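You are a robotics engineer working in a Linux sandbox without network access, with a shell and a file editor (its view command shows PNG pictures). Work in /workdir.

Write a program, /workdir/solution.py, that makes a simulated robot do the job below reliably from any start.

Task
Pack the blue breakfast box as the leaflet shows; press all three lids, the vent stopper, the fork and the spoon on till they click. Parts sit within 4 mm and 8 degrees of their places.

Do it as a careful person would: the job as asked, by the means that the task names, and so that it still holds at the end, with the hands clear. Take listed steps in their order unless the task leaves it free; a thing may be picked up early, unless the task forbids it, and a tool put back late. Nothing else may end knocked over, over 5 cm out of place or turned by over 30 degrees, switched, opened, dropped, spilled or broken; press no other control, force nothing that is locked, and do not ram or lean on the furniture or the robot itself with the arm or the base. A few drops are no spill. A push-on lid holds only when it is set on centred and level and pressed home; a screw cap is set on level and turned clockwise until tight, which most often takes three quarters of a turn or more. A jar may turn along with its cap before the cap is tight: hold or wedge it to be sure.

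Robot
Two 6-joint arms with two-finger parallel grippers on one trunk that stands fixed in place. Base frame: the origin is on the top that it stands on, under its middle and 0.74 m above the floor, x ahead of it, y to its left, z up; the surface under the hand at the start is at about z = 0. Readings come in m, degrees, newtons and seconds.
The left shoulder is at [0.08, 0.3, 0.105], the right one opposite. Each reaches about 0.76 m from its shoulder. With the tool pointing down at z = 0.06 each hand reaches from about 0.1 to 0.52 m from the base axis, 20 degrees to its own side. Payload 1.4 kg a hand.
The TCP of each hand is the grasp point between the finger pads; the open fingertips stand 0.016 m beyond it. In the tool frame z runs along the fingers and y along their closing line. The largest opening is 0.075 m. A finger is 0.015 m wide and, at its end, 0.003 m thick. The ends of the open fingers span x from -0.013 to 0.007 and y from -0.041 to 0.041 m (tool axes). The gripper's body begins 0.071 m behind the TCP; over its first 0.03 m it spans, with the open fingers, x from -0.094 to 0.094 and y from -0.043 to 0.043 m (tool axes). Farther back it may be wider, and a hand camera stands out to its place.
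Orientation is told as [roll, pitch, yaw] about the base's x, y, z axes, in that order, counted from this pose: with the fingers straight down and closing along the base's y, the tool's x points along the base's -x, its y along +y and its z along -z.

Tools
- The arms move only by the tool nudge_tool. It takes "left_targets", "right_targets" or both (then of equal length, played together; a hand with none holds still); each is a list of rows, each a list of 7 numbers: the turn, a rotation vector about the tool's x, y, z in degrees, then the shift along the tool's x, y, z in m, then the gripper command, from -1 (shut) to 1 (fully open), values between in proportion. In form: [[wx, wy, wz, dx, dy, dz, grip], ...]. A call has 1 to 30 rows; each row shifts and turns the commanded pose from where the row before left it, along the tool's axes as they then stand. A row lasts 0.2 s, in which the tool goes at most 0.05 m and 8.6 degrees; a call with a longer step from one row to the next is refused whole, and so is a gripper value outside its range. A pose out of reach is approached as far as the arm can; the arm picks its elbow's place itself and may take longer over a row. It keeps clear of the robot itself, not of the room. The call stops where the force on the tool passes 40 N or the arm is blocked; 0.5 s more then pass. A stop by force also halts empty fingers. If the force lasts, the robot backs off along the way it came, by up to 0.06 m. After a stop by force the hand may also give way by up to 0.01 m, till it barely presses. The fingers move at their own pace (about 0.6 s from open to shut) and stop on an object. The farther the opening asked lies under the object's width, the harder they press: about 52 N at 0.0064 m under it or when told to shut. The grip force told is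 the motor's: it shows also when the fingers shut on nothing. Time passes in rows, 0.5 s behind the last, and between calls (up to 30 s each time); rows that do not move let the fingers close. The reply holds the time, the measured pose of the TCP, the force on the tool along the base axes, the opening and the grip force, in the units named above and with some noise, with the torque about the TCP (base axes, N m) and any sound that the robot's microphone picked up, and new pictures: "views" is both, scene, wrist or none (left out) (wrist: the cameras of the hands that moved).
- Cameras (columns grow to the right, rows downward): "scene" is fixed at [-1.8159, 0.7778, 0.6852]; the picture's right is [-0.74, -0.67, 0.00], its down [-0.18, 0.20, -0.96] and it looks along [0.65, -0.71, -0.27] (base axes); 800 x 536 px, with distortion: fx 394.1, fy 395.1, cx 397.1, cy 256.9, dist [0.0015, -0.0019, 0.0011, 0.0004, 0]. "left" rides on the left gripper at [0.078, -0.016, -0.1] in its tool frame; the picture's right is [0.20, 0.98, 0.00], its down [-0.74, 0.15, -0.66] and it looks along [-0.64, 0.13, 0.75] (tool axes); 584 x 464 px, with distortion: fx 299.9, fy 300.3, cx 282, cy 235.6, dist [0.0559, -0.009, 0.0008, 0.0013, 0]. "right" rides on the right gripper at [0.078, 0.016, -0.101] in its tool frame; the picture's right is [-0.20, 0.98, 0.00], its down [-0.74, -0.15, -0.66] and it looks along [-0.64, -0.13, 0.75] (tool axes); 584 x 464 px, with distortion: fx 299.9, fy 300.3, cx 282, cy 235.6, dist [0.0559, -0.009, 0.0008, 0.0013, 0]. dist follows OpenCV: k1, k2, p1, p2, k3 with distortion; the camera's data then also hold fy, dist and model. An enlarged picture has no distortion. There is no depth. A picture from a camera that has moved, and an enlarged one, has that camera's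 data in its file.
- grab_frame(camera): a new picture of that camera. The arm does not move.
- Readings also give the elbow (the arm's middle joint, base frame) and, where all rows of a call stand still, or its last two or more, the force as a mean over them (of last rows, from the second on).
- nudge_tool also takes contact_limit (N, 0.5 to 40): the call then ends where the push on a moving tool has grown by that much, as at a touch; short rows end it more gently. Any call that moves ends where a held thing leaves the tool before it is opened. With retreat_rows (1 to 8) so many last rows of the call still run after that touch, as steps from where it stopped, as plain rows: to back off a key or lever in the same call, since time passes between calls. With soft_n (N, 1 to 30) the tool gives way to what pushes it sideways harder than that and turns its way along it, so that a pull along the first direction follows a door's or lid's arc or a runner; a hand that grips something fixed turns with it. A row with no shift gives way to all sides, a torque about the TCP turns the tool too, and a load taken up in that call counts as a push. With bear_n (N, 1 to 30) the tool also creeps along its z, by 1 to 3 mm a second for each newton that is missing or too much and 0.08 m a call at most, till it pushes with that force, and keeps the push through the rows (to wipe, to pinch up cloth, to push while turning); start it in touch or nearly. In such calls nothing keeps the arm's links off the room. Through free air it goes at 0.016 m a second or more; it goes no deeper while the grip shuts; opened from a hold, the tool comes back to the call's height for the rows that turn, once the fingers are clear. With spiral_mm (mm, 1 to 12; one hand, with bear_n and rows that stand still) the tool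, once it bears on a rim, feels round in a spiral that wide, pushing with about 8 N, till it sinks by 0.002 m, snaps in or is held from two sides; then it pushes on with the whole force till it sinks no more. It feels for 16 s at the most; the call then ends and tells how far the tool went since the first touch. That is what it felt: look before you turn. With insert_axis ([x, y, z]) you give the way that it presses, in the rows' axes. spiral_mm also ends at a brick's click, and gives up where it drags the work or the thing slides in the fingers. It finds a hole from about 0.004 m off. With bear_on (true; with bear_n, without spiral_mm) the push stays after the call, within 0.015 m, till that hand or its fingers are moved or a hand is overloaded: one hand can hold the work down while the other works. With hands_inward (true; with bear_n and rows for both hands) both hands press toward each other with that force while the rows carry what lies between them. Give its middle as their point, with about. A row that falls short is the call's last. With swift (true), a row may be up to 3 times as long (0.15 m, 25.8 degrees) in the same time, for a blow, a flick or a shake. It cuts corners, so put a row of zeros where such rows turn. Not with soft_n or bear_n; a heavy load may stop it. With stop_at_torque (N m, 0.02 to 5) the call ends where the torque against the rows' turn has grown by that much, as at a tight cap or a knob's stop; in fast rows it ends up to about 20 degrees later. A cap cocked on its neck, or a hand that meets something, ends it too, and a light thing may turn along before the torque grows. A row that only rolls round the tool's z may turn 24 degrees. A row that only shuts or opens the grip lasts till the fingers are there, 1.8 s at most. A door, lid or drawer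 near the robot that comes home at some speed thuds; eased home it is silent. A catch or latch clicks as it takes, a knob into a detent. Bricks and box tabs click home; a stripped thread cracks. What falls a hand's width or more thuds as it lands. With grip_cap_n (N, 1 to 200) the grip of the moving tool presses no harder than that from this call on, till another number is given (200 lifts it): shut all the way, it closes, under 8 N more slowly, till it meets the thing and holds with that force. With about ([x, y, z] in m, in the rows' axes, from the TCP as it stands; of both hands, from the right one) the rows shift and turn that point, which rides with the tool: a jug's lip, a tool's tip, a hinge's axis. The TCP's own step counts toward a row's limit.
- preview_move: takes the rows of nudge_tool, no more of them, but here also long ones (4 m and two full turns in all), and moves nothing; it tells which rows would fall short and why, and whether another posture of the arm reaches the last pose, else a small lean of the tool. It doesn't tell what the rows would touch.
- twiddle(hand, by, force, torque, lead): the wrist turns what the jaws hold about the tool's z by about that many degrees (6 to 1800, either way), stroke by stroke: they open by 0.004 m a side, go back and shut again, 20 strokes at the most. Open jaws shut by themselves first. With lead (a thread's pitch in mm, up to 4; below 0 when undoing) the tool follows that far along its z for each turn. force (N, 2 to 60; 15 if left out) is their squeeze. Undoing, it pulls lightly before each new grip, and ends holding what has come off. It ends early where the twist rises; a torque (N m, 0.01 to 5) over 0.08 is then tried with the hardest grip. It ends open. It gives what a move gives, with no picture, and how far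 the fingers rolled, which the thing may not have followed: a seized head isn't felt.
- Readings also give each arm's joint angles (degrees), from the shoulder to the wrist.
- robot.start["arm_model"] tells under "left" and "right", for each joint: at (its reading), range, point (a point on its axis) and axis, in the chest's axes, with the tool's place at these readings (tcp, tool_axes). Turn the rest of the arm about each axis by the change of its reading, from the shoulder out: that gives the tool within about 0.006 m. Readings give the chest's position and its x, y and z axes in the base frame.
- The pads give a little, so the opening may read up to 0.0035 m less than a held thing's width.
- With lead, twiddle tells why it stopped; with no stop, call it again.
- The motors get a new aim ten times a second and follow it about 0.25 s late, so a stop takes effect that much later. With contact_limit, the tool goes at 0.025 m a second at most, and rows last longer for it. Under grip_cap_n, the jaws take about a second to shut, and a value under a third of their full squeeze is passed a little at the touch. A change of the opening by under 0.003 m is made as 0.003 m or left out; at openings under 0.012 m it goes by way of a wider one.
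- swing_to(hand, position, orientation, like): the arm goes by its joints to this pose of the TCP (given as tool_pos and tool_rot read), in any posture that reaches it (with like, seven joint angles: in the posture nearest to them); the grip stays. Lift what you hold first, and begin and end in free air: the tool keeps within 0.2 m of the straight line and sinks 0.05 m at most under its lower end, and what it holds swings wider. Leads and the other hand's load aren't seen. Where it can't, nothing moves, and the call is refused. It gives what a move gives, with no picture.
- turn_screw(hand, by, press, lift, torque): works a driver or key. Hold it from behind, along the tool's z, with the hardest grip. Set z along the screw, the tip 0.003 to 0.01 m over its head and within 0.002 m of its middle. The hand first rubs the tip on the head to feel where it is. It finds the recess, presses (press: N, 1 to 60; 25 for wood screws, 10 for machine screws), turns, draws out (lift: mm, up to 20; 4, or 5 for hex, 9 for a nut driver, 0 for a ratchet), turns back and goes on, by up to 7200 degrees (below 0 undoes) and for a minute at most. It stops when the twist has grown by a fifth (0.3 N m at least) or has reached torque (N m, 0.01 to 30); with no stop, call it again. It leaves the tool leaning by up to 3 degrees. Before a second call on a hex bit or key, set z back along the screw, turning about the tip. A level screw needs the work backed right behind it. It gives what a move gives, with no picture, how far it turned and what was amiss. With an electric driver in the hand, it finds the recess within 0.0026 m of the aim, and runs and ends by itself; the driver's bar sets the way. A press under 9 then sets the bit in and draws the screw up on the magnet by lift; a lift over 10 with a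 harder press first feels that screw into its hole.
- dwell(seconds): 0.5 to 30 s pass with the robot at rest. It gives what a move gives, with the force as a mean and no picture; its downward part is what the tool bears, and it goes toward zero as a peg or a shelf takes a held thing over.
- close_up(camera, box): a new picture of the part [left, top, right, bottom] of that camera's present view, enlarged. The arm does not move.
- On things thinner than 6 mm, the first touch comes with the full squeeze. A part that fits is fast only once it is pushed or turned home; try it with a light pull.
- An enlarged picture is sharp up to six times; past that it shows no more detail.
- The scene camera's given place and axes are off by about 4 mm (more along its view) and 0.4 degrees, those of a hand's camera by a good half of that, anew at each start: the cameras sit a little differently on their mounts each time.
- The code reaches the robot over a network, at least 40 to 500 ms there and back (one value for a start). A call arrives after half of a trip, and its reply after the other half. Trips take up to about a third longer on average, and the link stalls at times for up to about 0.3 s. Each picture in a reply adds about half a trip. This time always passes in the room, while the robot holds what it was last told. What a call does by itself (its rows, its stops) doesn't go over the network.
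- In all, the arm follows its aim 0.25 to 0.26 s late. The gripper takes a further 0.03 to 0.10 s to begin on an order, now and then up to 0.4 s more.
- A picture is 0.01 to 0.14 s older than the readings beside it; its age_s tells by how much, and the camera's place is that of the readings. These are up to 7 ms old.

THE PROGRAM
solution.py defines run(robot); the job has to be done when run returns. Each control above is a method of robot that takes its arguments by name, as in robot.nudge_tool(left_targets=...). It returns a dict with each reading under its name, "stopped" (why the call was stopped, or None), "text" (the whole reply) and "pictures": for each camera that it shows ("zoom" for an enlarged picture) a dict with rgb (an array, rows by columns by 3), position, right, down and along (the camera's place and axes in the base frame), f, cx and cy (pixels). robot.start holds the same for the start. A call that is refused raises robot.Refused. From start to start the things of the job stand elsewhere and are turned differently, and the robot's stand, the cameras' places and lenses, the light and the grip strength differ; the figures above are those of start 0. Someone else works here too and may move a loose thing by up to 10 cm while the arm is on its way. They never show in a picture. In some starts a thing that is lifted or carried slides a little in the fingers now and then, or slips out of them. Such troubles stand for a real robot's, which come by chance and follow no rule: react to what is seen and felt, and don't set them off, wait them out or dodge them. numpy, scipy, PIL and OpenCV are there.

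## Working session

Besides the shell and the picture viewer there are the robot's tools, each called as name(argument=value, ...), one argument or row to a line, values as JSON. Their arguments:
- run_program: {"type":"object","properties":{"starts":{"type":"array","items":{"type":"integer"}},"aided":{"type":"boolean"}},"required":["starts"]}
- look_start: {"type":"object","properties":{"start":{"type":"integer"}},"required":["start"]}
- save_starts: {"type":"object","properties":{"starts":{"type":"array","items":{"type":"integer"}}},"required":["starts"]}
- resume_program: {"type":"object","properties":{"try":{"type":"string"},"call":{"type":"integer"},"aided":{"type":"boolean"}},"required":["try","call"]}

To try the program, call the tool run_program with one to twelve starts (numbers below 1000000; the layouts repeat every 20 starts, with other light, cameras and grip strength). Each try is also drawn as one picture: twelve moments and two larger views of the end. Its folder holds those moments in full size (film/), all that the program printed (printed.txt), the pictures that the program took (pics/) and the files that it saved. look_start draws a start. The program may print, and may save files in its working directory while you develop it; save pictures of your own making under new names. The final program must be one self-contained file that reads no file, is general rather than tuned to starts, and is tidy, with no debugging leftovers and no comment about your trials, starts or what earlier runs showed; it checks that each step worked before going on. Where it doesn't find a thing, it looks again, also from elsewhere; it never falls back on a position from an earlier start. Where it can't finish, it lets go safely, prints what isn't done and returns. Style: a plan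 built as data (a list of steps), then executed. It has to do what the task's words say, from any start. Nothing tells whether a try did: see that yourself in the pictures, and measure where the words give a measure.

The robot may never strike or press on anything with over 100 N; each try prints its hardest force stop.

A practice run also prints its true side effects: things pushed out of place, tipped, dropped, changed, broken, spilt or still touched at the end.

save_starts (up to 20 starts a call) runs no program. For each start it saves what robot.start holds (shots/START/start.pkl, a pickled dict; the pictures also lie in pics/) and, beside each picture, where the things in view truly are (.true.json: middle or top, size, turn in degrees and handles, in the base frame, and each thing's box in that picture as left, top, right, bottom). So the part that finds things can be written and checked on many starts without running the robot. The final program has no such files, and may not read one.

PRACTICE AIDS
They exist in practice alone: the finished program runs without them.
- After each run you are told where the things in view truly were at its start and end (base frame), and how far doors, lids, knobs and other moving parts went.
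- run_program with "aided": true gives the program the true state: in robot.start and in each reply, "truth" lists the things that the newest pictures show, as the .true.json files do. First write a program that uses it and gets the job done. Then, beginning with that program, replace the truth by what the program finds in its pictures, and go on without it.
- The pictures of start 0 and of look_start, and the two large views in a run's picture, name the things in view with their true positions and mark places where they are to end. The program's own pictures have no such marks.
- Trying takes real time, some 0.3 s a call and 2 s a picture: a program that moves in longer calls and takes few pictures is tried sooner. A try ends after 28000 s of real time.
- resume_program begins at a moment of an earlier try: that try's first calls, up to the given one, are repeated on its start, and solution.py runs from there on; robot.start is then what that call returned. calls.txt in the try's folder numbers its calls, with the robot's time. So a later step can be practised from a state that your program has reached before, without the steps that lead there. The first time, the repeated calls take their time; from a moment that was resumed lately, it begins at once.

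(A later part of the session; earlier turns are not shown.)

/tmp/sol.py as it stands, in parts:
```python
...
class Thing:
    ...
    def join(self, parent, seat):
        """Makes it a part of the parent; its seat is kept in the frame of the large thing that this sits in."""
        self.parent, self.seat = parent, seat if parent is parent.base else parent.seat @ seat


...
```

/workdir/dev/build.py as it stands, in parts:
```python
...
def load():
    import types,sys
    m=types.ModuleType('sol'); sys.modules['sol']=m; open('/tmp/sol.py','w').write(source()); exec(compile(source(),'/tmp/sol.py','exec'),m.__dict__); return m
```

run_program(
  starts=[568,569,570,571,572,573,574,575,576,577,578,579],
)

```text
start 568: the program ran to its end; ended at 981 s after 532 calls; force stops 0; side effects: none; picture: runs/159_start568/film.png
truly, at the start (base frame, m): blue breakfast box middle [0.301, -0.072, 0.028], turned -95.0 degrees; long divider middle [0.404, 0.128, 0.033], turned -90.0 degrees; short divider middle [0.259, 0.13, 0.033], turned 0.0 degrees; green dip pot middle [0.385, 0.397, 0.024], turned 157.0 degrees; toasted sandwich middle [0.22, 0.391, 0.025], turned 165.0 degrees; toasted sandwich middle [0.493, 0.198, 0.026], turned 165.0 degrees; green pot lid middle [0.314, 0.21, 0.015], turned -90.0 degrees; red pot lid middle [0.189, 0.091, 0.011], turned 85.0 degrees; box lid middle [0.384, -0.321, 0.026], turned -91.0 degrees; orange fork middle [0.214, -0.303, 0.023], turned -91.0 degrees; orange spoon middle [0.274, -0.304, 0.023], turned -91.0 degrees; grey packing board middle [0.344, 0.235, 0.013], turned -90.0 degrees; black packing board middle [0.324, -0.351, 0.009], turned -91.0 degrees; leaflet middle [0.596, -0.06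, 0.133], turned -90.0 degrees; napkin middle [0.326, -0.62, 0.024], its own corners [[0.333, -0.635, 0.001], [0.389, -0.701, 0.005], [0.402, -0.629, 0.031], [0.207, -0.533, 0.003]], 23% lying open; black parts board middle [0.384, 0.25, -0.271], turned -90.0 degrees
truly, at the end (base frame, m): blue breakfast box middle [0.301, -0.076, 0.028], turned -95.0 degrees; long divider middle [0.299, -0.098, 0.027], turned -95.0 degrees; green dip pot middle [0.326, -0.135, 0.022], turned 34.0 degrees; toasted sandwich middle [0.33, -0.042, 0.02], turned 85.0 degrees; box lid middle [0.301, -0.076, 0.064], turned -95.0 degrees; orange vent stopper middle [0.294, -0.15, 0.063], turned -90.0 degrees; orange fork middle [0.258, -0.072, 0.068], turned -95.0 degrees; orange spoon middle [0.343, -0.079, 0.068], turned -95.0 degrees; napkin middle [0.326, -0.62, 0.024], its own corners [[0.333, -0.635, 0.001], [0.389, -0.701, 0.005], [0.402, -0.629, 0.031], [0.207, -0.533, 0.003]], 23% lying open; black packing board middle [0.324, -0.351, 0.009], turned -91.0 degrees; grey packing board middle [0.344, 0.235, 0.013], turned -90.0 degrees

start 569: the program ran to its end; ended at 1058 s after 534 calls; force stops 0; side effects: none; picture: runs/159_start569/film.png
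truly, at the start (base frame, m): blue breakfast box middle [0.334, -0.075, 0.028], turned -84.0 degrees; long divider middle [0.404, 0.128, 0.033], turned -90.0 degrees; short divider middle [0.259, 0.13, 0.033], turned 0.0 degrees; green dip pot middle [0.31, 0.072, 0.024], turned 130.0 degrees; red dip pot middle [0.234, 0.295, 0.028], turned -90.0 degrees; toasted sandwich middle [0.139, 0.161, 0.016], turned 44.0 degrees; toasted sandwich middle [0.342, 0.306, 0.026], turned -93.0 degrees; red pot lid middle [0.416, 0.279, 0.015], turned -73.0 degrees; box lid middle [0.404, -0.325, 0.026], turned -90.0 degrees; orange fork middle [0.234, -0.309, 0.023], turned -90.0 degrees; orange spoon middle [0.294, -0.308, 0.023], turned -90.0 degrees; grey packing board middle [0.344, 0.235, 0.013], turned -90.0 degrees; black packing board middle [0.344, -0.355, 0.009], turned -90.0 degrees; leaflet middle [0.612, -0.042, 0.133], turned -88.0 degrees; napkin middle [0.326, -0.62, 0.024], its own corners [[0.333, -0.635, 0.001], [0.389, -0.701, 0.005], [0.402, -0.629, 0.031], [0.207, -0.533, 0.003]], 23% lying open
truly, at the end (base frame, m): blue breakfast box middle [0.332, -0.076, 0.028], turned -83.0 degrees; long divider middle [0.335, -0.098, 0.027], turned -83.0 degrees; toasted sandwich middle [0.3, -0.043, 0.02], turned 97.0 degrees; red pot lid middle [0.309, -0.136, 0.037], turned 158.0 degrees; box lid middle [0.332, -0.076, 0.064], turned -83.0 degrees; orange vent stopper middle [0.341, -0.149, 0.063], turned 134.0 degrees; orange fork middle [0.29, -0.081, 0.068], turned -82.0 degrees; orange spoon middle [0.375, -0.07, 0.068], turned -83.0 degrees; napkin middle [0.326, -0.62, 0.024], its own corners [[0.333, -0.635, 0.001], [0.389, -0.701, 0.005], [0.402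, -0.629, 0.031], [0.207, -0.533, 0.003]], 23% lying open; black packing board middle [0.344, -0.355, 0.009], turned -90.0 degrees; grey packing board middle [0.344, 0.235, 0.013], turned -90.0 degrees

start 570: the program ran to its end; ended at 953 s after 503 calls; force stops 0; side effects: none; picture: runs/159_start570/film.png
truly, at the start (base frame, m): blue breakfast box middle [0.333, -0.009, 0.028], turned -91.0 degrees; long divider middle [0.404, 0.178, 0.033], turned -90.0 degrees; short divider middle [0.259, 0.18, 0.033], turned 0.0 degrees; green dip pot middle [0.175, 0.222, 0.023], turned -60.0 degrees; red dip pot middle [0.234, 0.345, 0.028], turned -90.0 degrees; toasted sandwich middle [0.48, 0.363, 0.026], turned -103.0 degrees; toasted sandwich middle [0.34, 0.355, 0.026], turned -24.0 degrees; green pot lid middle [0.314, 0.26, 0.015], turned -90.0 degrees; red pot lid middle [0.196, 0.132, 0.011], turned 121.0 degrees; box lid middle [0.392, -0.255, 0.026], turned -94.0 degrees; orange fork middle [0.224, -0.228, 0.023], turned -94.0 degrees; orange spoon middle [0.284, -0.232, 0.023], turned -94.0 degrees; grey packing board middle [0.344, 0.285, 0.013], turned -90.0 degrees; black packing board middle [0.331, -0.281, 0.009], turned -94.0 degrees; napkin middle [0.326, -0.57, 0.024], its own corners [[0.333, -0.585, 0.001], [0.389, -0.651, 0.005], [0.402, -0.579, 0.031], [0.207, -0.483, 0.003]], 23% lying open; leaflet middle [0.602, 0.003, 0.133], turned -89.0 degrees
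truly, at the end (base frame, m): blue breakfast box middle [0.333, -0.01, 0.028], turned -91.0 degrees; long divider middle [0.332, -0.031, 0.027], turned -91.0 degrees; toasted sandwich middle [0.36, 0.027, 0.02], turned 89.0 degrees; toasted sandwich middle [0.306, 0.029, 0.02], turned -91.0 degrees; box lid middle [0.333, -0.01, 0.064], turned -91.0 degrees; orange vent stopper middle [0.331, -0.084, 0.063], turned -91.0 degrees; orange fork middle [0.29, -0.009, 0.068], turned -91.0 degrees; orange spoon middle [0.376, -0.01, 0.068], turned -91.0 degrees; napkin middle [0.326, -0.57, 0.024], its own corners [[0.333, -0.585, 0.001], [0.389, -0.651, 0.005], [0.402, -0.579, 0.031], [0.207, -0.483, 0.003]], 23% lying open; black packing board middle [0.331, -0.281, 0.009], turned -94.0 degrees; grey packing board middle [0.344, 0.285, 0.013], turned -90.0 degrees

start 571: the program ran to its end; ended at 922 s after 498 calls; force stops 0; side effects: none; picture: runs/159_start571/film.png
truly, at the start (base frame, m): blue breakfast box middle [0.343, -0.059, 0.028], turned -98.0 degrees; long divider middle [0.404, 0.128, 0.033], turned -90.0 degrees; green dip pot middle [0.165, 0.127, 0.018], turned -106.0 degrees; red dip pot middle [0.234, 0.295, 0.028], turned -90.0 degrees; toasted sandwich middle [0.278, 0.374, 0.026], turned -165.0 degrees; toasted sandwich middle [0.475, 0.237, 0.026], turned -1.0 degrees; green pot lid middle [0.314, 0.21, 0.015], turned -90.0 degrees; red pot lid middle [0.115, -0.054, 0.005], turned -138.0 degrees; box lid middle [0.394, -0.329, 0.026], turned -93.0 degrees; orange fork middle [0.225, -0.305, 0.023], turned -93.0 degrees; orange spoon middle [0.285, -0.307, 0.023], turned -93.0 degrees; grey packing board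 middle [0.344, 0.235, 0.013], turned -90.0 degrees; black packing board middle [0.332, -0.356, 0.009], turned -93.0 degrees; leaflet middle [0.609, -0.047, 0.133], turned -90.0 degrees; napkin middle [0.326, -0.62, 0.024], its own corners [[0.333, -0.635, 0.001], [0.389, -0.701, 0.005], [0.402, -0.629, 0.031], [0.207, -0.533, 0.003]], 23% lying open
truly, at the end (base frame, m): blue breakfast box middle [0.344, -0.059, 0.028], turned -98.0 degrees; long divider middle [0.34, -0.08, 0.027], turned -98.0 degrees; toasted sandwich middle [0.322, -0.02, 0.02], turned 82.0 degrees; toasted sandwich middle [0.375, -0.026, 0.02], turned -98.0 degrees; box lid middle [0.344, -0.059, 0.064], turned -98.0 degrees; orange vent stopper middle [0.333, -0.132, 0.063], turned 75.0 degrees; orange fork middle [0.302, -0.052, 0.068], turned -99.0 degrees; orange spoon middle [0.387, -0.065, 0.068], turned -98.0 degrees; napkin middle [0.326, -0.62, 0.024], its own corners [[0.333, -0.635, 0.001], [0.389, -0.701, 0.005], [0.402, -0.629, 0.031], [0.207, -0.533, 0.003]], 23% lying open; black packing board middle [0.332, -0.356, 0.009], turned -93.0 degrees; grey packing board middle [0.344, 0.235, 0.013], turned -90.0 degrees

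start 572: the program ran to its end; ended at 1034 s after 547 calls; force stops 0; side effects: none; picture: runs/159_start572/film.png
truly, at the start (base frame, m): blue breakfast box middle [0.346, 0.05, 0.028], turned -88.0 degrees; long divider middle [0.404, 0.228, 0.033], turned -90.0 degrees; green dip pot middle [0.217, 0.309, 0.028], turned -3.0 degrees; red dip pot middle [0.234, 0.395, 0.028], turned -90.0 degrees; toasted sandwich middle [0.349, 0.49, 0.025], turned 141.0 degrees; toasted sandwich middle [0.483, 0.318, 0.026], turned 20.0 degrees; green pot lid middle [0.314, 0.31, 0.015], turned -90.0 degrees; red pot lid middle [0.015, 0.131, 0.005], turned 134.0 degrees; box lid middle [0.391, -0.204, 0.026], turned -90.0 degrees; orange vent stopper middle [0.331, -0.343, 0.019], turned -141.0 degrees; orange fork middle [0.22, -0.189, 0.023], turned -90.0 degrees; orange spoon middle [0.28, -0.188, 0.023], turned -90.0 degrees; grey packing board middle [0.344, 0.335, 0.013], turned -90.0 degrees; black packing board middle [0.331, -0.235, 0.009], turned -90.0 degrees; napkin middle [0.326, -0.52, 0.024], its own corners [[0.333, -0.535, 0.001], [0.389, -0.601, 0.005], [0.402, -0.529, 0.031], [0.207, -0.433, 0.003]], 23% lying open; leaflet middle [0.613, 0.026, 0.133], turned -92.0 degrees
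truly, at the end (base frame, m): blue breakfast box middle [0.345, 0.047, 0.028], turned -89.0 degrees; long divider middle [0.345, 0.025, 0.027], turned -89.0 degrees; toasted sandwich middle [0.317, 0.084, 0.02], turned -88.0 degrees; toasted sandwich middle [0.371, 0.087, 0.02], turned -88.0 degrees; green pot lid middle [0.377, -0.009, 0.037], turned -103.0 degrees; box lid middle [0.345, 0.047, 0.064], turned -89.0 degrees; orange vent stopper middle [0.347, -0.027, 0.063], turned 102.0 degrees; orange fork middle [0.302, 0.047, 0.068], turned -88.0 degrees; orange spoon middle [0.389, 0.049, 0.068], turned -88.0 degrees; napkin middle [0.326, -0.52, 0.024], its own corners [[0.333, -0.535, 0.001], [0.389, -0.601, 0.005], [0.402, -0.529, 0.031], [0.207, -0.433, 0.003]], 23% lying open; grey packing board middle [0.344, 0.335, 0.013], turned -90.0 degrees; black packing board middle [0.331, -0.235, 0.009], turned -90.0 degrees

start 573: the program ran to its end; ended at 893 s after 482 calls; force stops 0; side effects: none; picture: runs/159_start573/film.png
truly, at the start (base frame, m): blue breakfast box middle [0.344, 0.14, 0.028], turned -90.0 degrees; long divider middle [0.404, 0.328, 0.033], turned -90.0 degrees; short divider middle [0.259, 0.33, 0.033], turned 0.0 degrees; green dip pot middle [0.452, 0.211, 0.018], turned -44.0 degrees; red dip pot middle [0.234, 0.495, 0.028], turned -90.0 degrees; toasted sandwich middle [0.456, 0.479, 0.026], turned 20.0 degrees; toasted sandwich middle [0.202, 0.235, 0.016], turned 86.0 degrees; green pot lid middle [0.314, 0.41, 0.015], turned -90.0 degrees; red pot lid middle [0.483, 0.4, 0.015], turned 87.0 degrees; box lid middle [0.439, -0.186, 0.026], turned -89.0 degrees; orange fork middle [0.234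, -0.109, 0.023], turned -90.0 degrees; orange spoon middle [0.294, -0.108, 0.023], turned -90.0 degrees; napkin middle [0.326, -0.42, 0.024], its own corners [[0.333, -0.435, 0.001], [0.389, -0.501, 0.005], [0.402, -0.429, 0.031], [0.207, -0.333, 0.003]], 23% lying open; grey packing board middle [0.344, 0.435, 0.013], turned -90.0 degrees; black packing board middle [0.344, -0.155, 0.009], turned -90.0 degrees; leaflet middle [0.596, 0.14, 0.133], turned -90.0 degrees
truly, at the end (base frame, m): blue breakfast box middle [0.344, 0.14, 0.028], turned -91.0 degrees; long divider middle [0.343, 0.118, 0.027], turned -91.0 degrees; green dip pot middle [0.374, 0.081, 0.022], turned 30.0 degrees; toasted sandwich middle [0.317, 0.177, 0.02], turned -91.0 degrees; green pot lid middle [0.374, 0.081, 0.037], turned -122.0 degrees; red pot lid middle [0.313, 0.082, 0.037], turned 28.0 degrees; box lid middle [0.344, 0.14, 0.064], turned -91.0 degrees; orange vent stopper middle [0.343, 0.066, 0.063], turned 135.0 degrees; orange fork middle [0.302, 0.141, 0.068], turned -90.0 degrees; orange spoon middle [0.387, 0.14, 0.068], turned -91.0 degrees; napkin middle [0.326, -0.42, 0.024], its own corners [[0.333, -0.435, 0.001], [0.389, -0.501, 0.005], [0.402, -0.429, 0.031], [0.207, -0.333, 0.003]], 23% lying open; grey packing board middle [0.344, 0.435, 0.013], turned -90.0 degrees

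start 574: the program ran to its end; ended at 962 s after 566 calls; force stops 0; side effects: none; picture: runs/159_start574/film.png
truly, at the start (base frame, m): blue breakfast box middle [0.245, -0.002, 0.028], turned -102.0 degrees; long divider middle [0.354, 0.178, 0.033], turned -90.0 degrees; short divider middle [0.209, 0.18, 0.033], turned 0.0 degrees; green dip pot middle [0.16, 0.422, 0.028], turned 93.0 degrees; red dip pot middle [0.184, 0.345, 0.028], turned -90.0 degrees; toasted sandwich middle [0.45, 0.311, 0.024], turned 117.0 degrees; toasted sandwich middle [0.376, 0.444, 0.024], turned -37.0 degrees; red pot lid middle [0.078, 0.155, 0.005], turned 89.0 degrees; box lid middle [0.403, -0.346, 0.026], turned 12.0 degrees; orange fork middle [0.171, -0.258, 0.023], turned -88.0 degrees; orange spoon middle [0.231, -0.256, 0.023], turned -88.0 degrees; grey packing board middle [0.294, 0.285, 0.013], turned -90.0 degrees; black packing board middle [0.282, -0.301, 0.009], turned -88.0 degrees; napkin middle [0.276, -0.57, 0.024], its own corners [[0.283, -0.585, 0.001], [0.339, -0.651, 0.005], [0.352, -0.579, 0.031], [0.157, -0.483, 0.003]], 23% lying open; leaflet middle [0.562, 0.008, 0.133], turned -90.0 degrees; black parts board middle [0.334, 0.3, -0.271], turned -90.0 degrees
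truly, at the end (base frame, m): blue breakfast box middle [0.246, -0.003, 0.028], turned -102.0 degrees; long divider middle [0.241, -0.024, 0.027], turned -102.0 degrees; toasted sandwich middle [0.228, 0.041, 0.02], turned -102.0 degrees; toasted sandwich middle [0.28, 0.029, 0.02], turned -102.0 degrees; box lid middle [0.246, -0.003, 0.064], turned -102.0 degrees; orange vent stopper middle [0.23, -0.075, 0.063], turned 139.0 degrees; orange fork middle [0.204, 0.007, 0.068], turned -102.0 degrees; orange spoon middle [0.288, -0.011, 0.068], turned -102.0 degrees; napkin middle [0.276, -0.57, 0.024], its own corners [[0.283, -0.585, 0.001], [0.339, -0.651, 0.005], [0.352, -0.579, 0.031], [0.157, -0.483, 0.003]], 23% lying open; black packing board middle [0.282, -0.301, 0.009], turned -88.0 degrees; grey packing board middle [0.294, 0.285, 0.013], turned -90.0 degrees

start 575: the program ran to its end; ended at 1037 s after 638 calls; force stops 0; side effects: none; picture: runs/159_start575/film.png
truly, at the start (base frame, m): blue breakfast box middle [0.327, 0.06, 0.028], turned -98.0 degrees; long divider middle [0.404, 0.228, 0.033], turned -90.0 degrees; green dip pot middle [0.453, 0.504, 0.023], turned 83.0 degrees; red dip pot middle [0.234, 0.395, 0.028], turned -90.0 degrees; toasted sandwich middle [0.474, 0.351, 0.026], turned -153.0 degrees; toasted sandwich middle [0.166, 0.138, 0.016], turned -100.0 degrees; green pot lid middle [0.314, 0.31, 0.015], turned -90.0 degrees; red pot lid middle [0.191, 0.28, 0.014], turned 141.0 degrees; box lid middle [0.404, -0.225, 0.026], turned -90.0 degrees; orange fork middle [0.234, -0.209, 0.023], turned -90.0 degrees; orange spoon middle [0.294, -0.208, 0.023], turned -90.0 degrees; grey packing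 board middle [0.344, 0.335, 0.013], turned -90.0 degrees; black packing board middle [0.344, -0.255, 0.009], turned -90.0 degrees; napkin middle [0.326, -0.52, 0.024], its own corners [[0.333, -0.535, 0.001], [0.389, -0.601, 0.005], [0.402, -0.529, 0.031], [0.207, -0.433, 0.003]], 23% lying open; leaflet middle [0.609, 0.019, 0.133], turned -91.0 degrees; black parts board middle [0.384, 0.35, -0.271], turned -90.0 degrees
truly, at the end (base frame, m): blue breakfast box middle [0.325, 0.06, 0.028], turned -99.0 degrees; long divider middle [0.321, 0.038, 0.027], turned -99.0 degrees; green dip pot middle [0.346, -0.001, 0.022], turned -5.0 degrees; toasted sandwich middle [0.304, 0.1, 0.02], turned 81.0 degrees; green pot lid middle [0.346, -0.001, 0.037], turned -112.0 degrees; box lid middle [0.325, 0.06, 0.064], turned -99.0 degrees; orange vent stopper middle [0.313, -0.013, 0.063], turned 44.0 degrees; orange fork middle [0.282, 0.067, 0.068], turned -99.0 degrees; orange spoon middle [0.367, 0.054, 0.068], turned -99.0 degrees; napkin middle [0.326, -0.52, 0.024], its own corners [[0.333, -0.535, 0.001], [0.389, -0.601, 0.005], [0.402, -0.529, 0.031], [0.207, -0.433, 0.003]], 23% lying open; grey packing board middle [0.344, 0.335, 0.013], turned -90.0 degrees; black packing board middle [0.344, -0.255, 0.009], turned -90.0 degrees

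start 576: the program ran to its end; ended at 1055 s after 580 calls; force stops 1, the hardest at 40 N; side effects: none; picture: runs/159_start576/film.png
truly, at the start (base frame, m): blue breakfast box middle [0.317, -0.078, 0.028], turned -104.0 degrees; long divider middle [0.404, 0.128, 0.033], turned -90.0 degrees; short divider middle [0.259, 0.13, 0.033], turned 0.0 degrees; green dip pot middle [0.175, 0.103, 0.023], turned -60.0 degrees; red dip pot middle [0.234, 0.295, 0.028], turned -90.0 degrees; toasted sandwich middle [0.394, 0.323, 0.026], turned 179.0 degrees; toasted sandwich middle [0.419, 0.218, 0.026], turned 0.0 degrees; red pot lid middle [0.285, 0.391, 0.013], turned 1.0 degrees; box lid middle [0.404, -0.325, 0.026], turned -90.0 degrees; orange fork middle [0.234, -0.309, 0.023], turned -90.0 degrees; orange spoon middle [0.294, -0.308, 0.023], turned -90.0 degrees; black packing board middle [0.344, -0.355, 0.009], turned -90.0 degrees; grey packing board middle [0.344, 0.235, 0.013], turned -90.0 degrees; leaflet middle [0.608, -0.072, 0.133], turned -87.0 degrees; napkin middle [0.326, -0.62, 0.024], its own corners [[0.333, -0.635, 0.001], [0.389, -0.701, 0.005], [0.402, -0.629, 0.031], [0.207, -0.533, 0.003]], 23% lying open; black parts board middle [0.384, 0.25, -0.271], turned -90.0 degrees
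truly, at the end (base frame, m): blue breakfast box middle [0.316, -0.084, 0.028], turned -105.0 degrees; long divider middle [0.31, -0.105, 0.027], turned -105.0 degrees; toasted sandwich middle [0.298, -0.043, 0.02], turned 76.0 degrees; toasted sandwich middle [0.351, -0.055, 0.02], turned -104.0 degrees; red pot lid middle [0.273, -0.132, 0.037], turned -117.0 degrees; box lid middle [0.316, -0.084, 0.064], turned -104.0 degrees; orange vent stopper middle [0.297, -0.156, 0.063], turned 18.0 degrees; orange fork middle [0.274, -0.073, 0.068], turned -104.0 degrees; orange spoon middle [0.358, -0.094, 0.068], turned -105.0 degrees; napkin middle [0.326, -0.62, 0.024], its own corners [[0.333, -0.635, 0.001], [0.389, -0.701, 0.005], [0.402, -0.629, 0.031], [0.207, -0.533, 0.003]], 23% lying open; black packing board middle [0.344, -0.355, 0.009], turned -90.0 degrees; grey packing board middle [0.344, 0.235, 0.013], turned -90.0 degrees

start 577: the program ran to its end; ended at 1154 s after 641 calls; force stops 0; side effects: none; picture: runs/159_start577/film.png
truly, at the start (base frame, m): blue breakfast box middle [0.295, -0.049, 0.028], turned -93.0 degrees; long divider middle [0.354, 0.128, 0.033], turned -90.0 degrees; short divider middle [0.209, 0.13, 0.033], turned 0.0 degrees; green dip pot middle [0.125, 0.207, 0.023], turned -12.0 degrees; red dip pot middle [0.184, 0.295, 0.028], turned -90.0 degrees; toasted sandwich middle [0.297, 0.404, 0.023], turned 118.0 degrees; toasted sandwich middle [0.09, 0.127, 0.016], turned -3.0 degrees; red pot lid middle [0.186, 0.369, 0.015], turned 75.0 degrees; box lid middle [0.343, -0.299, 0.026], turned -92.0 degrees; orange fork middle [0.173, -0.277, 0.023], turned -92.0 degrees; orange spoon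 middle [0.233, -0.279, 0.023], turned -92.0 degrees; black packing board middle [0.282, -0.327, 0.009], turned -92.0 degrees; grey packing board middle [0.294, 0.235, 0.013], turned -90.0 degrees; leaflet middle [0.551, -0.073, 0.133], turned -89.0 degrees; napkin middle [0.276, -0.62, 0.024], its own corners [[0.283, -0.635, 0.001], [0.339, -0.701, 0.005], [0.352, -0.629, 0.031], [0.157, -0.533, 0.003]], 23% lying open; toast triangle middle [0.315, -0.271, -0.235], turned 0.0 degrees
truly, at the end (base frame, m): blue breakfast box middle [0.296, -0.049, 0.028], turned -93.0 degrees; long divider middle [0.294, -0.07, 0.027], turned -93.0 degrees; toasted sandwich middle [0.272, -0.009, 0.02], turned -93.0 degrees; box lid middle [0.296, -0.049, 0.064], turned -93.0 degrees; orange vent stopper middle [0.292, -0.123, 0.063], turned -131.0 degrees; orange fork middle [0.253, -0.046, 0.068], turned -94.0 degrees; orange spoon middle [0.339, -0.051, 0.068], turned -93.0 degrees; napkin middle [0.276, -0.62, 0.024], its own corners [[0.283, -0.635, 0.001], [0.339, -0.701, 0.005], [0.352, -0.629, 0.031], [0.157, -0.533, 0.003]], 23% lying open; black packing board middle [0.282, -0.327, 0.009], turned -92.0 degrees; grey packing board middle [0.294, 0.235, 0.013], turned -90.0 degrees

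start 578: the program ran to its end; ended at 1039 s after 562 calls; force stops 0; side effects: none; picture: runs/159_start578/film.png
truly, at the start (base frame, m): blue breakfast box middle [0.337, -0.066, 0.028], turned -114.0 degrees; long divider middle [0.404, 0.128, 0.033], turned -90.0 degrees; short divider middle [0.259, 0.13, 0.033], turned 0.0 degrees; green dip pot middle [0.136, 0.159, 0.018], turned 177.0 degrees; red dip pot middle [0.234, 0.295, 0.028], turned -90.0 degrees; toasted sandwich middle [0.468, 0.38, 0.026], turned 16.0 degrees; toasted sandwich middle [0.419, 0.218, 0.026], turned 0.0 degrees; red pot lid middle [0.255, 0.363, 0.015], turned -40.0 degrees; box lid middle [0.404, -0.325, 0.026], turned -90.0 degrees; orange fork middle [0.234, -0.309, 0.023], turned -90.0 degrees; orange spoon middle [0.294, -0.308, 0.023], turned -90.0 degrees; black packing board middle [0.344, -0.355, 0.009], turned -90.0 degrees; grey packing board middle [0.344, 0.235, 0.013], turned -90.0 degrees; leaflet middle [0.603, -0.075, 0.133], turned -92.0 degrees; napkin middle [0.326, -0.62, 0.024], its own corners [[0.333, -0.635, 0.001], [0.389, -0.701, 0.005], [0.402, -0.629, 0.031], [0.207, -0.533, 0.003]], 23% lying open; black parts board middle [0.384, 0.25, -0.271], turned -90.0 degrees
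truly, at the end (base frame, m): blue breakfast box middle [0.336, -0.067, 0.028], turned -114.0 degrees; long divider middle [0.328, -0.087, 0.027], turned -114.0 degrees; toasted sandwich middle [0.327, -0.02, 0.02], turned -113.0 degrees; toasted sandwich middle [0.376, -0.046, 0.02], turned -115.0 degrees; box lid middle [0.336, -0.067, 0.064], turned -114.0 degrees; orange vent stopper middle [0.306, -0.135, 0.063], turned -97.0 degrees; orange fork middle [0.297, -0.049, 0.068], turned -114.0 degrees; orange spoon middle [0.376, -0.084, 0.068], turned -114.0 degrees; napkin middle [0.326, -0.62, 0.024], its own corners [[0.333, -0.635, 0.001], [0.389, -0.701, 0.005], [0.402, -0.629, 0.031], [0.207, -0.533, 0.003]], 23% lying open; black packing board middle [0.344, -0.355, 0.009], turned -90.0 degrees; grey packing board middle [0.344, 0.235, 0.013], turned -90.0 degrees

start 579: the program ran to its end; ended at 1016 s after 566 calls; force stops 0; side effects: none; picture: runs/159_start579/film.png
truly, at the start (base frame, m): blue breakfast box middle [0.296, -0.055, 0.028], turned -79.0 degrees; long divider middle [0.404, 0.128, 0.033], turned -90.0 degrees; short divider middle [0.259, 0.13, 0.033], turned 0.0 degrees; green dip pot middle [0.406, 0.242, 0.028], turned -62.0 degrees; red dip pot middle [0.234, 0.295, 0.028], turned -90.0 degrees; toasted sandwich middle [0.434, 0.345, 0.026], turned 129.0 degrees; toasted sandwich middle [0.268, 0.378, 0.025], turned 150.0 degrees; green pot lid middle [0.314, 0.21, 0.015], turned -90.0 degrees; red pot lid middle [0.503, 0.238, 0.013], turned -25.0 degrees; box lid middle [0.394, -0.314, 0.026], turned -92.0 degrees; orange vent stopper middle [0.154, -0.143, 0.009], turned 83.0 degrees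; orange fork middle [0.225, -0.29, 0.023], turned -92.0 degrees; orange spoon middle [0.285, -0.292, 0.023], turned -92.0 degrees; grey packing board middle [0.344, 0.235, 0.013], turned -90.0 degrees; black packing board middle [0.333, -0.341, 0.009], turned -92.0 degrees; leaflet middle [0.596, -0.06, 0.133], turned -90.0 degrees
truly, at the end (base frame, m): blue breakfast box middle [0.299, -0.056, 0.028], turned -80.0 degrees; long divider middle [0.303, -0.078, 0.027], turned -80.0 degrees; green dip pot middle [0.339, -0.108, 0.022], turned 115.0 degrees; toasted sandwich middle [0.265, -0.024, 0.02], turned 100.0 degrees; toasted sandwich middle [0.319, -0.015, 0.02], turned 100.0 degrees; red pot lid middle [0.277, -0.118, 0.037], turned -30.0 degrees; box lid middle [0.299, -0.056, 0.064], turned -80.0 degrees; orange vent stopper middle [0.312, -0.129, 0.063], turned 125.0 degrees; orange fork middle [0.257, -0.063, 0.068], turned -79.0 degrees; orange spoon middle [0.342, -0.048, 0.068], turned -80.0 degrees; napkin middle [0.326, -0.62, 0.024], its own corners [[0.333, -0.635, 0.001], [0.389, -0.701, 0.005], [0.402, -0.629, 0.031], [0.207, -0.533, 0.003]], 23% lying open; black packing board middle [0.333, -0.341, 0.009], turned -92.0 degrees; grey packing board middle [0.344, 0.235, 0.013], turned -90.0 degrees
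```

```bash
cd /workdir; wc -c runs/159_*/printed.txt | tail -13; ls runs/159_start576; head -5 runs/159_start576/calls.txt | cut -c1-300; grep -n -i "force\|stop" runs/159_start576/calls.txt | cut -c1-250 | head; for r in runs/159_*; do echo $r $(grep -c -i "left the tool" $r/calls.txt) $(grep -c -i "thud" $r/calls.txt) $(grep -c -i "snap\|click" $r/calls.txt); done; cat dev/sp.py
```

```text
0 runs/159_start568/printed.txt
0 runs/159_start569/printed.txt
0 runs/159_start570/printed.txt
0 runs/159_start571/printed.txt
0 runs/159_start572/printed.txt
0 runs/159_start573/printed.txt
0 runs/159_start574/printed.txt
0 runs/159_start575/printed.txt
0 runs/159_start576/printed.txt
0 runs/159_start577/printed.txt
0 runs/159_start578/printed.txt
0 runs/159_start579/printed.txt
0 total
calls.txt
film
film.png
pics
printed.txt
solution.py
1 4.1 s nudge_tool
2 4.2 s close_up
3 6.7 s nudge_tool
4 6.8 s close_up
5 8.9 s nudge_tool
runs/159_start568 0 0 0
runs/159_start569 0 0 0
runs/159_start570 0 0 0
runs/159_start571 0 0 0
runs/159_start572 0 0 0
runs/159_start573 0 0 0
runs/159_start574 0 0 0
runs/159_start575 0 0 0
runs/159_start576 0 0 0
runs/159_start577 0 0 0
runs/159_start578 0 0 0
runs/159_start579 0 0 0
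"""sp.py run call1 call2 ... : shows the pictures by call number"""
import sys,cv2,numpy as np
run=sys.argv[1]; ims=[]
for a in sys.argv[2:]:
    im=cv2.imread(f'/workdir/runs/{run}/pics/{int(a):03d}_zoom.png'); im=cv2.resize(im,(584,464),interpolation=cv2.INTER_AREA); cv2.putText(im,a,(8,24),0,0.8,(0,255,255),2); ims.append(im)
c=3 if len(ims)>4 else 2
while len(ims)%c: ims.append(ims[0]*0)
out=np.vstack([np.hstack(ims[i:i+c]) for i in range(0,len(ims),c)])
if out.shape[1]>1500: out=cv2.resize(out,None,fx=1500/out.shape[1],fy=1500/out.shape[1],interpolation=cv2.INTER_AREA)
cv2.imwrite('/workdir/v/a.png',out)
```

View /workdir/runs/159_start576/film.png

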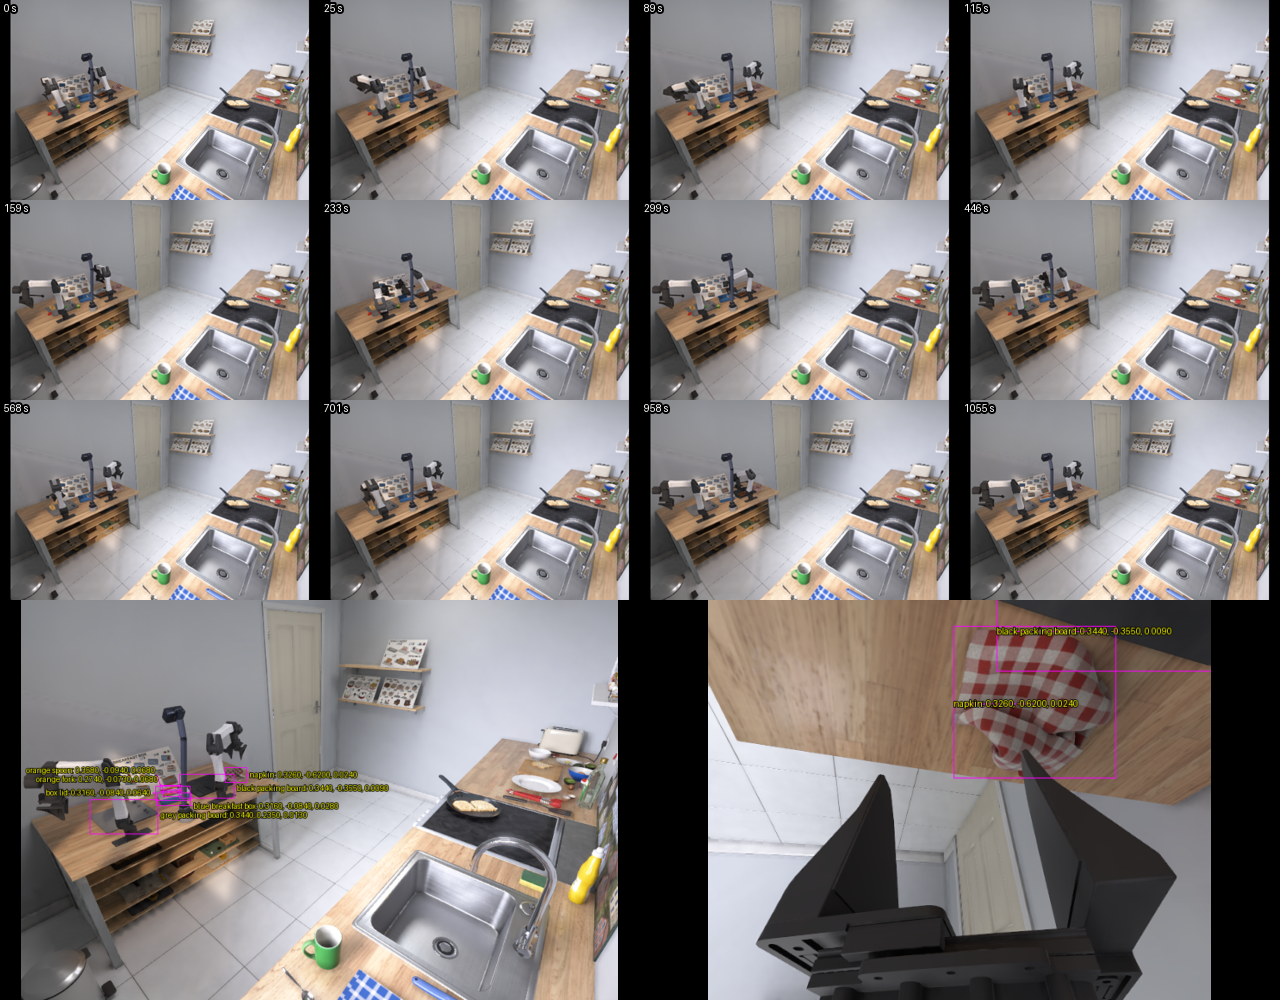

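```bash
cd /workdir; ./py - <<'EOF'
import numpy as np
D={568:((301,-76,-95),dict(g=(326,-135),s=[(330,-42)],st=(294,-150),f=(258,-72),p=(343,-79))),
569:((332,-76,-83),dict(r=(309,-136),s=[(300,-43)],st=(341,-149),f=(290,-81),p=(375,-70))),
570:((333,-10,-91),dict(s=[(360,27),(306,29)],st=(331,-84),f=(290,-9),p=(376,-10))),
571:((344,-59,-98),dict(s=[(322,-20),(375,-26)],st=(333,-132),f=(302,-52),p=(387,-65))),
572:((345,47,-89),dict(g=(377,-9),s=[(317,84),(371,87)],st=(347,-27),f=(302,47),p=(389,49))),
573:((344,140,-91),dict(g=(374,81),r=(313,82),s=[(317,177)],st=(343,66),f=(302,141),p=(387,140))),
574:((246,-3,-102),dict(s=[(228,41),(280,29)],st=(230,-75),f=(204,7),p=(288,-11))),
575:((325,60,-99),dict(g=(346,-1),s=[(304,100)],st=(313,-13),f=(282,67),p=(367,54))),
576:((316,-84,-105),dict(r=(273,-132),s=[(298,-43),(351,-55)],st=(297,-156),f=(274,-73),p=(358,-94))),
577:((296,-49,-93),dict(s=[(272,-9)],st=(292,-123),f=(253,-46),p=(339,-51))),
578:((336,-67,-114),dict(s=[(327,-20),(376,-46)],st=(306,-135),f=(297,-49),p=(376,-84))),
579:((299,-56,-80),dict(g=(339,-108),r=(277,-118),s=[(265,-24),(319,-15)],st=(312,-129),f=(257,-63),p=(342,-48)))}
S=dict(g=[(58,30.5)],r=[(58,-30.5)],s=[(-37.5,27),(-37.5,-27)],st=[(74,0)],f=[(0,-43)],p=[(0,43)])
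for k,((x,y,a),d) in D.items():
    c,s=np.cos(np.radians(a)),np.sin(np.radians(a)); o=[]
    for n,v in d.items():
        for p in (v if n=='s' else [v]):
            l=np.array([[c,s],[-s,c]])@(np.array(p)-[x,y]); o.append(f'{n} {min(np.hypot(*(l-t)) for t in S[n]):.1f}')
    print(k,'  '.join(o))
EOF
./py - <<'EOF'
import cv2,glob,json,numpy as np,re
ims=[]
for r in sorted(glob.glob('/workdir/runs/159_*')):
    fs=sorted(glob.glob(r+'/pics/*_zoom.png')); best=None
    for f in fs[len(fs)//2:]:
        im=cv2.resize(cv2.imread(f),(292,232),interpolation=cv2.INTER_AREA); h=cv2.cvtColor(im,cv2.COLOR_BGR2HSV); H,Sa,V=[h[...,i].astype(int) for i in range(3)]
        g=((H>40)&(H<80)&(Sa>110)&(V>50)); b=((H>98)&(H<122)&(Sa>150))
        if g.sum()>350 and b.sum()>2500: best=f
    im=cv2.resize(cv2.imread(best),(372,296),interpolation=cv2.INTER_AREA); cv2.putText(im,r[-3:]+' '+best.split('/')[-1][:3],(6,20),0,0.6,(0,255,255),2); ims.append(im)
cv2.imwrite('/workdir/v/a.png',np.vstack([np.hstack(ims[i:i+4]) for i in range(0,12,4)]))
EOF
```

```text
568 g 1.5  s 1.5  st 0.6  f 0.3  p 1.1
569 r 1.3  s 1.1  st 0.4  f 0.7  p 0.8
570 s 0.7  s 1.2  st 0.7  f 0.2  p 0.8
571 s 2.0  s 1.0  st 0.8  f 1.2  p 0.4
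572 g 1.5  s 0.4  s 2.1  st 0.7  f 0.8  p 1.6
573 g 0.7  r 0.7  s 1.2  st 0.3  f 1.0  p 0.8
574 s 1.8  s 1.0  st 0.7  f 1.1  p 0.9
575 g 1.1  s 1.3  st 0.4  f 0.6  p 0.9
576 r 1.5  s 2.7  s 0.8  st 0.5  f 0.5  p 1.2
577 s 1.5  st 0.2  f 0.8  p 0.3
578 s 1.8  s 2.3  st 0.4  f 0.6  p 0.9
579 g 0.2  r 2.1  s 0.9  s 0.6  st 0.2  f 0.6  p 0.8[ WARN:0@12.145] global loadsave.cpp:275 findDecoder imread_(''): can't open/read file: check file path/integrity
Traceback (most recent call last):
  File "<stdin>", line 9, in <module>
cv2.error: OpenCV(4.12.0) /io/opencv/modules/imgproc/src/resize.cpp:4208: error: (-215:Assertion failed) !ssize.empty() in function 'resize'
```

View /workdir/v/a.png

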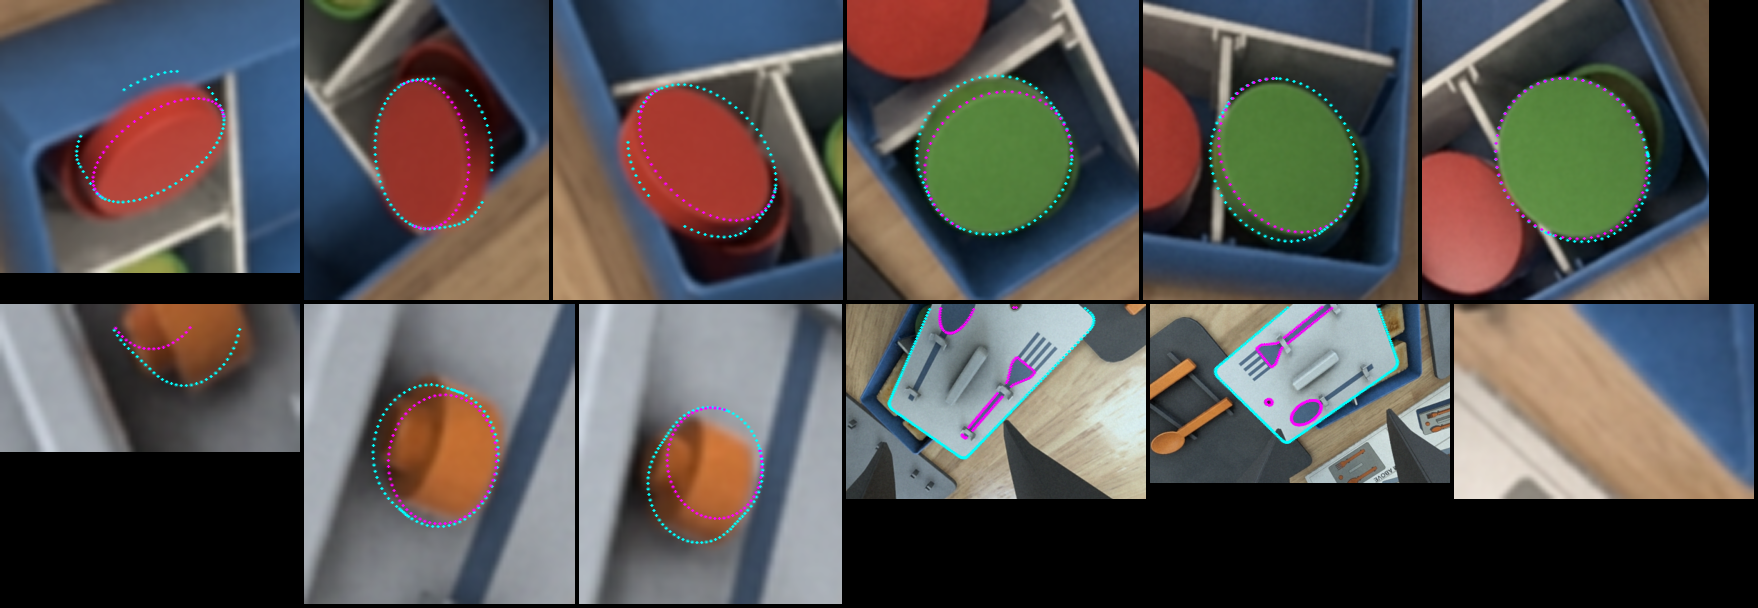

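```bash
cd /workdir; ls runs/159_start568/pics | wc -l; ls runs/159_start568/pics | tail -4; ./py - <<'EOF'
import cv2,glob,json,numpy as np,re
ims=[]
for r in sorted(glob.glob('/workdir/runs/159_*')):
    fs=sorted(glob.glob(r+'/pics/*_zoom.png')); sc=[]
    for f in fs[len(fs)//2:]:
        im=cv2.resize(cv2.imread(f),(292,232),interpolation=cv2.INTER_AREA); h=cv2.cvtColor(im,cv2.COLOR_BGR2HSV); H,Sa,V=[h[...,i].astype(int) for i in range(3)]
        g=((H>36)&(H<80)&(Sa>80)&(V>40)); b=((H>95)&(H<125)&(Sa>90))
        j=json.load(open(f[:-4]+'.json'))
        sc.append((f,g.sum(),b.sum()))
    ok=[f for f,g,b in sc if g>350 and b>2000] or [f for f,g,b in sc if g>100]
    print(r[-3:],len(fs),[f.split('/')[-1][:3] for f in ok[-6:]])
    best=ok[-1]
    im=cv2.resize(cv2.imread(best),(372,296),interpolation=cv2.INTER_AREA); cv2.putText(im,r[-3:]+' '+best.split('/')[-1][:3],(6,20),0,0.6,(0,255,255),2); ims.append(im)
cv2.imwrite('/workdir/v/b.png',np.vstack([np.hstack(ims[i:i+4]) for i in range(0,12,4)]))
EOF
```

```text
300
572_zoom.json
572_zoom.png
581_zoom.json
581_zoom.png
568 147 ['415', '420', '422', '424', '426', '441']
569 144 ['411', '415', '416', '424', '426', '442']
570 139 ['372', '378', '382', '384', '386', '402']
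571 143 ['379', '381', '386', '388', '390', '406']
572 150 ['400', '405', '407', '409', '411', '429']
573 140 ['353', '354', '359', '364', '366', '384']
574 151 ['412', '419', '423', '425', '427', '460']
575 181 ['364', '369', '372', '374', '376', '394']
576 159 ['450', '451', '456', '458', '461', '477']
577 161 ['483', '525', '528', '530', '533', '548']
578 157 ['394', '398', '403', '410', '412', '414']
579 151 ['432', '433', '438', '443', '447', '463']
```

```bash
cd /workdir; ./py - <<'EOF'
import cv2,numpy as np
P={568:426,569:426,570:386,571:390,572:411,573:366,574:427,575:376,576:461,577:533,578:414,579:447}
ims=[]
for k,n in P.items():
    im=cv2.imread(f'/workdir/runs/159_start{k}/pics/{n}_zoom.png'); h,w=im.shape[:2]; im=im[:int(h*0.7),int(w*0.12):int(w*0.88)]
    im=cv2.resize(im,(400,292),interpolation=cv2.INTER_AREA); cv2.putText(im,f'{k} #{n}',(6,20),0,0.6,(0,255,255),2); ims.append(im)
cv2.imwrite('/workdir/v/b.png',np.vstack([np.hstack(ims[i:i+4]) for i in range(0,12,4)]))
EOF
```

```text
(no output)
```

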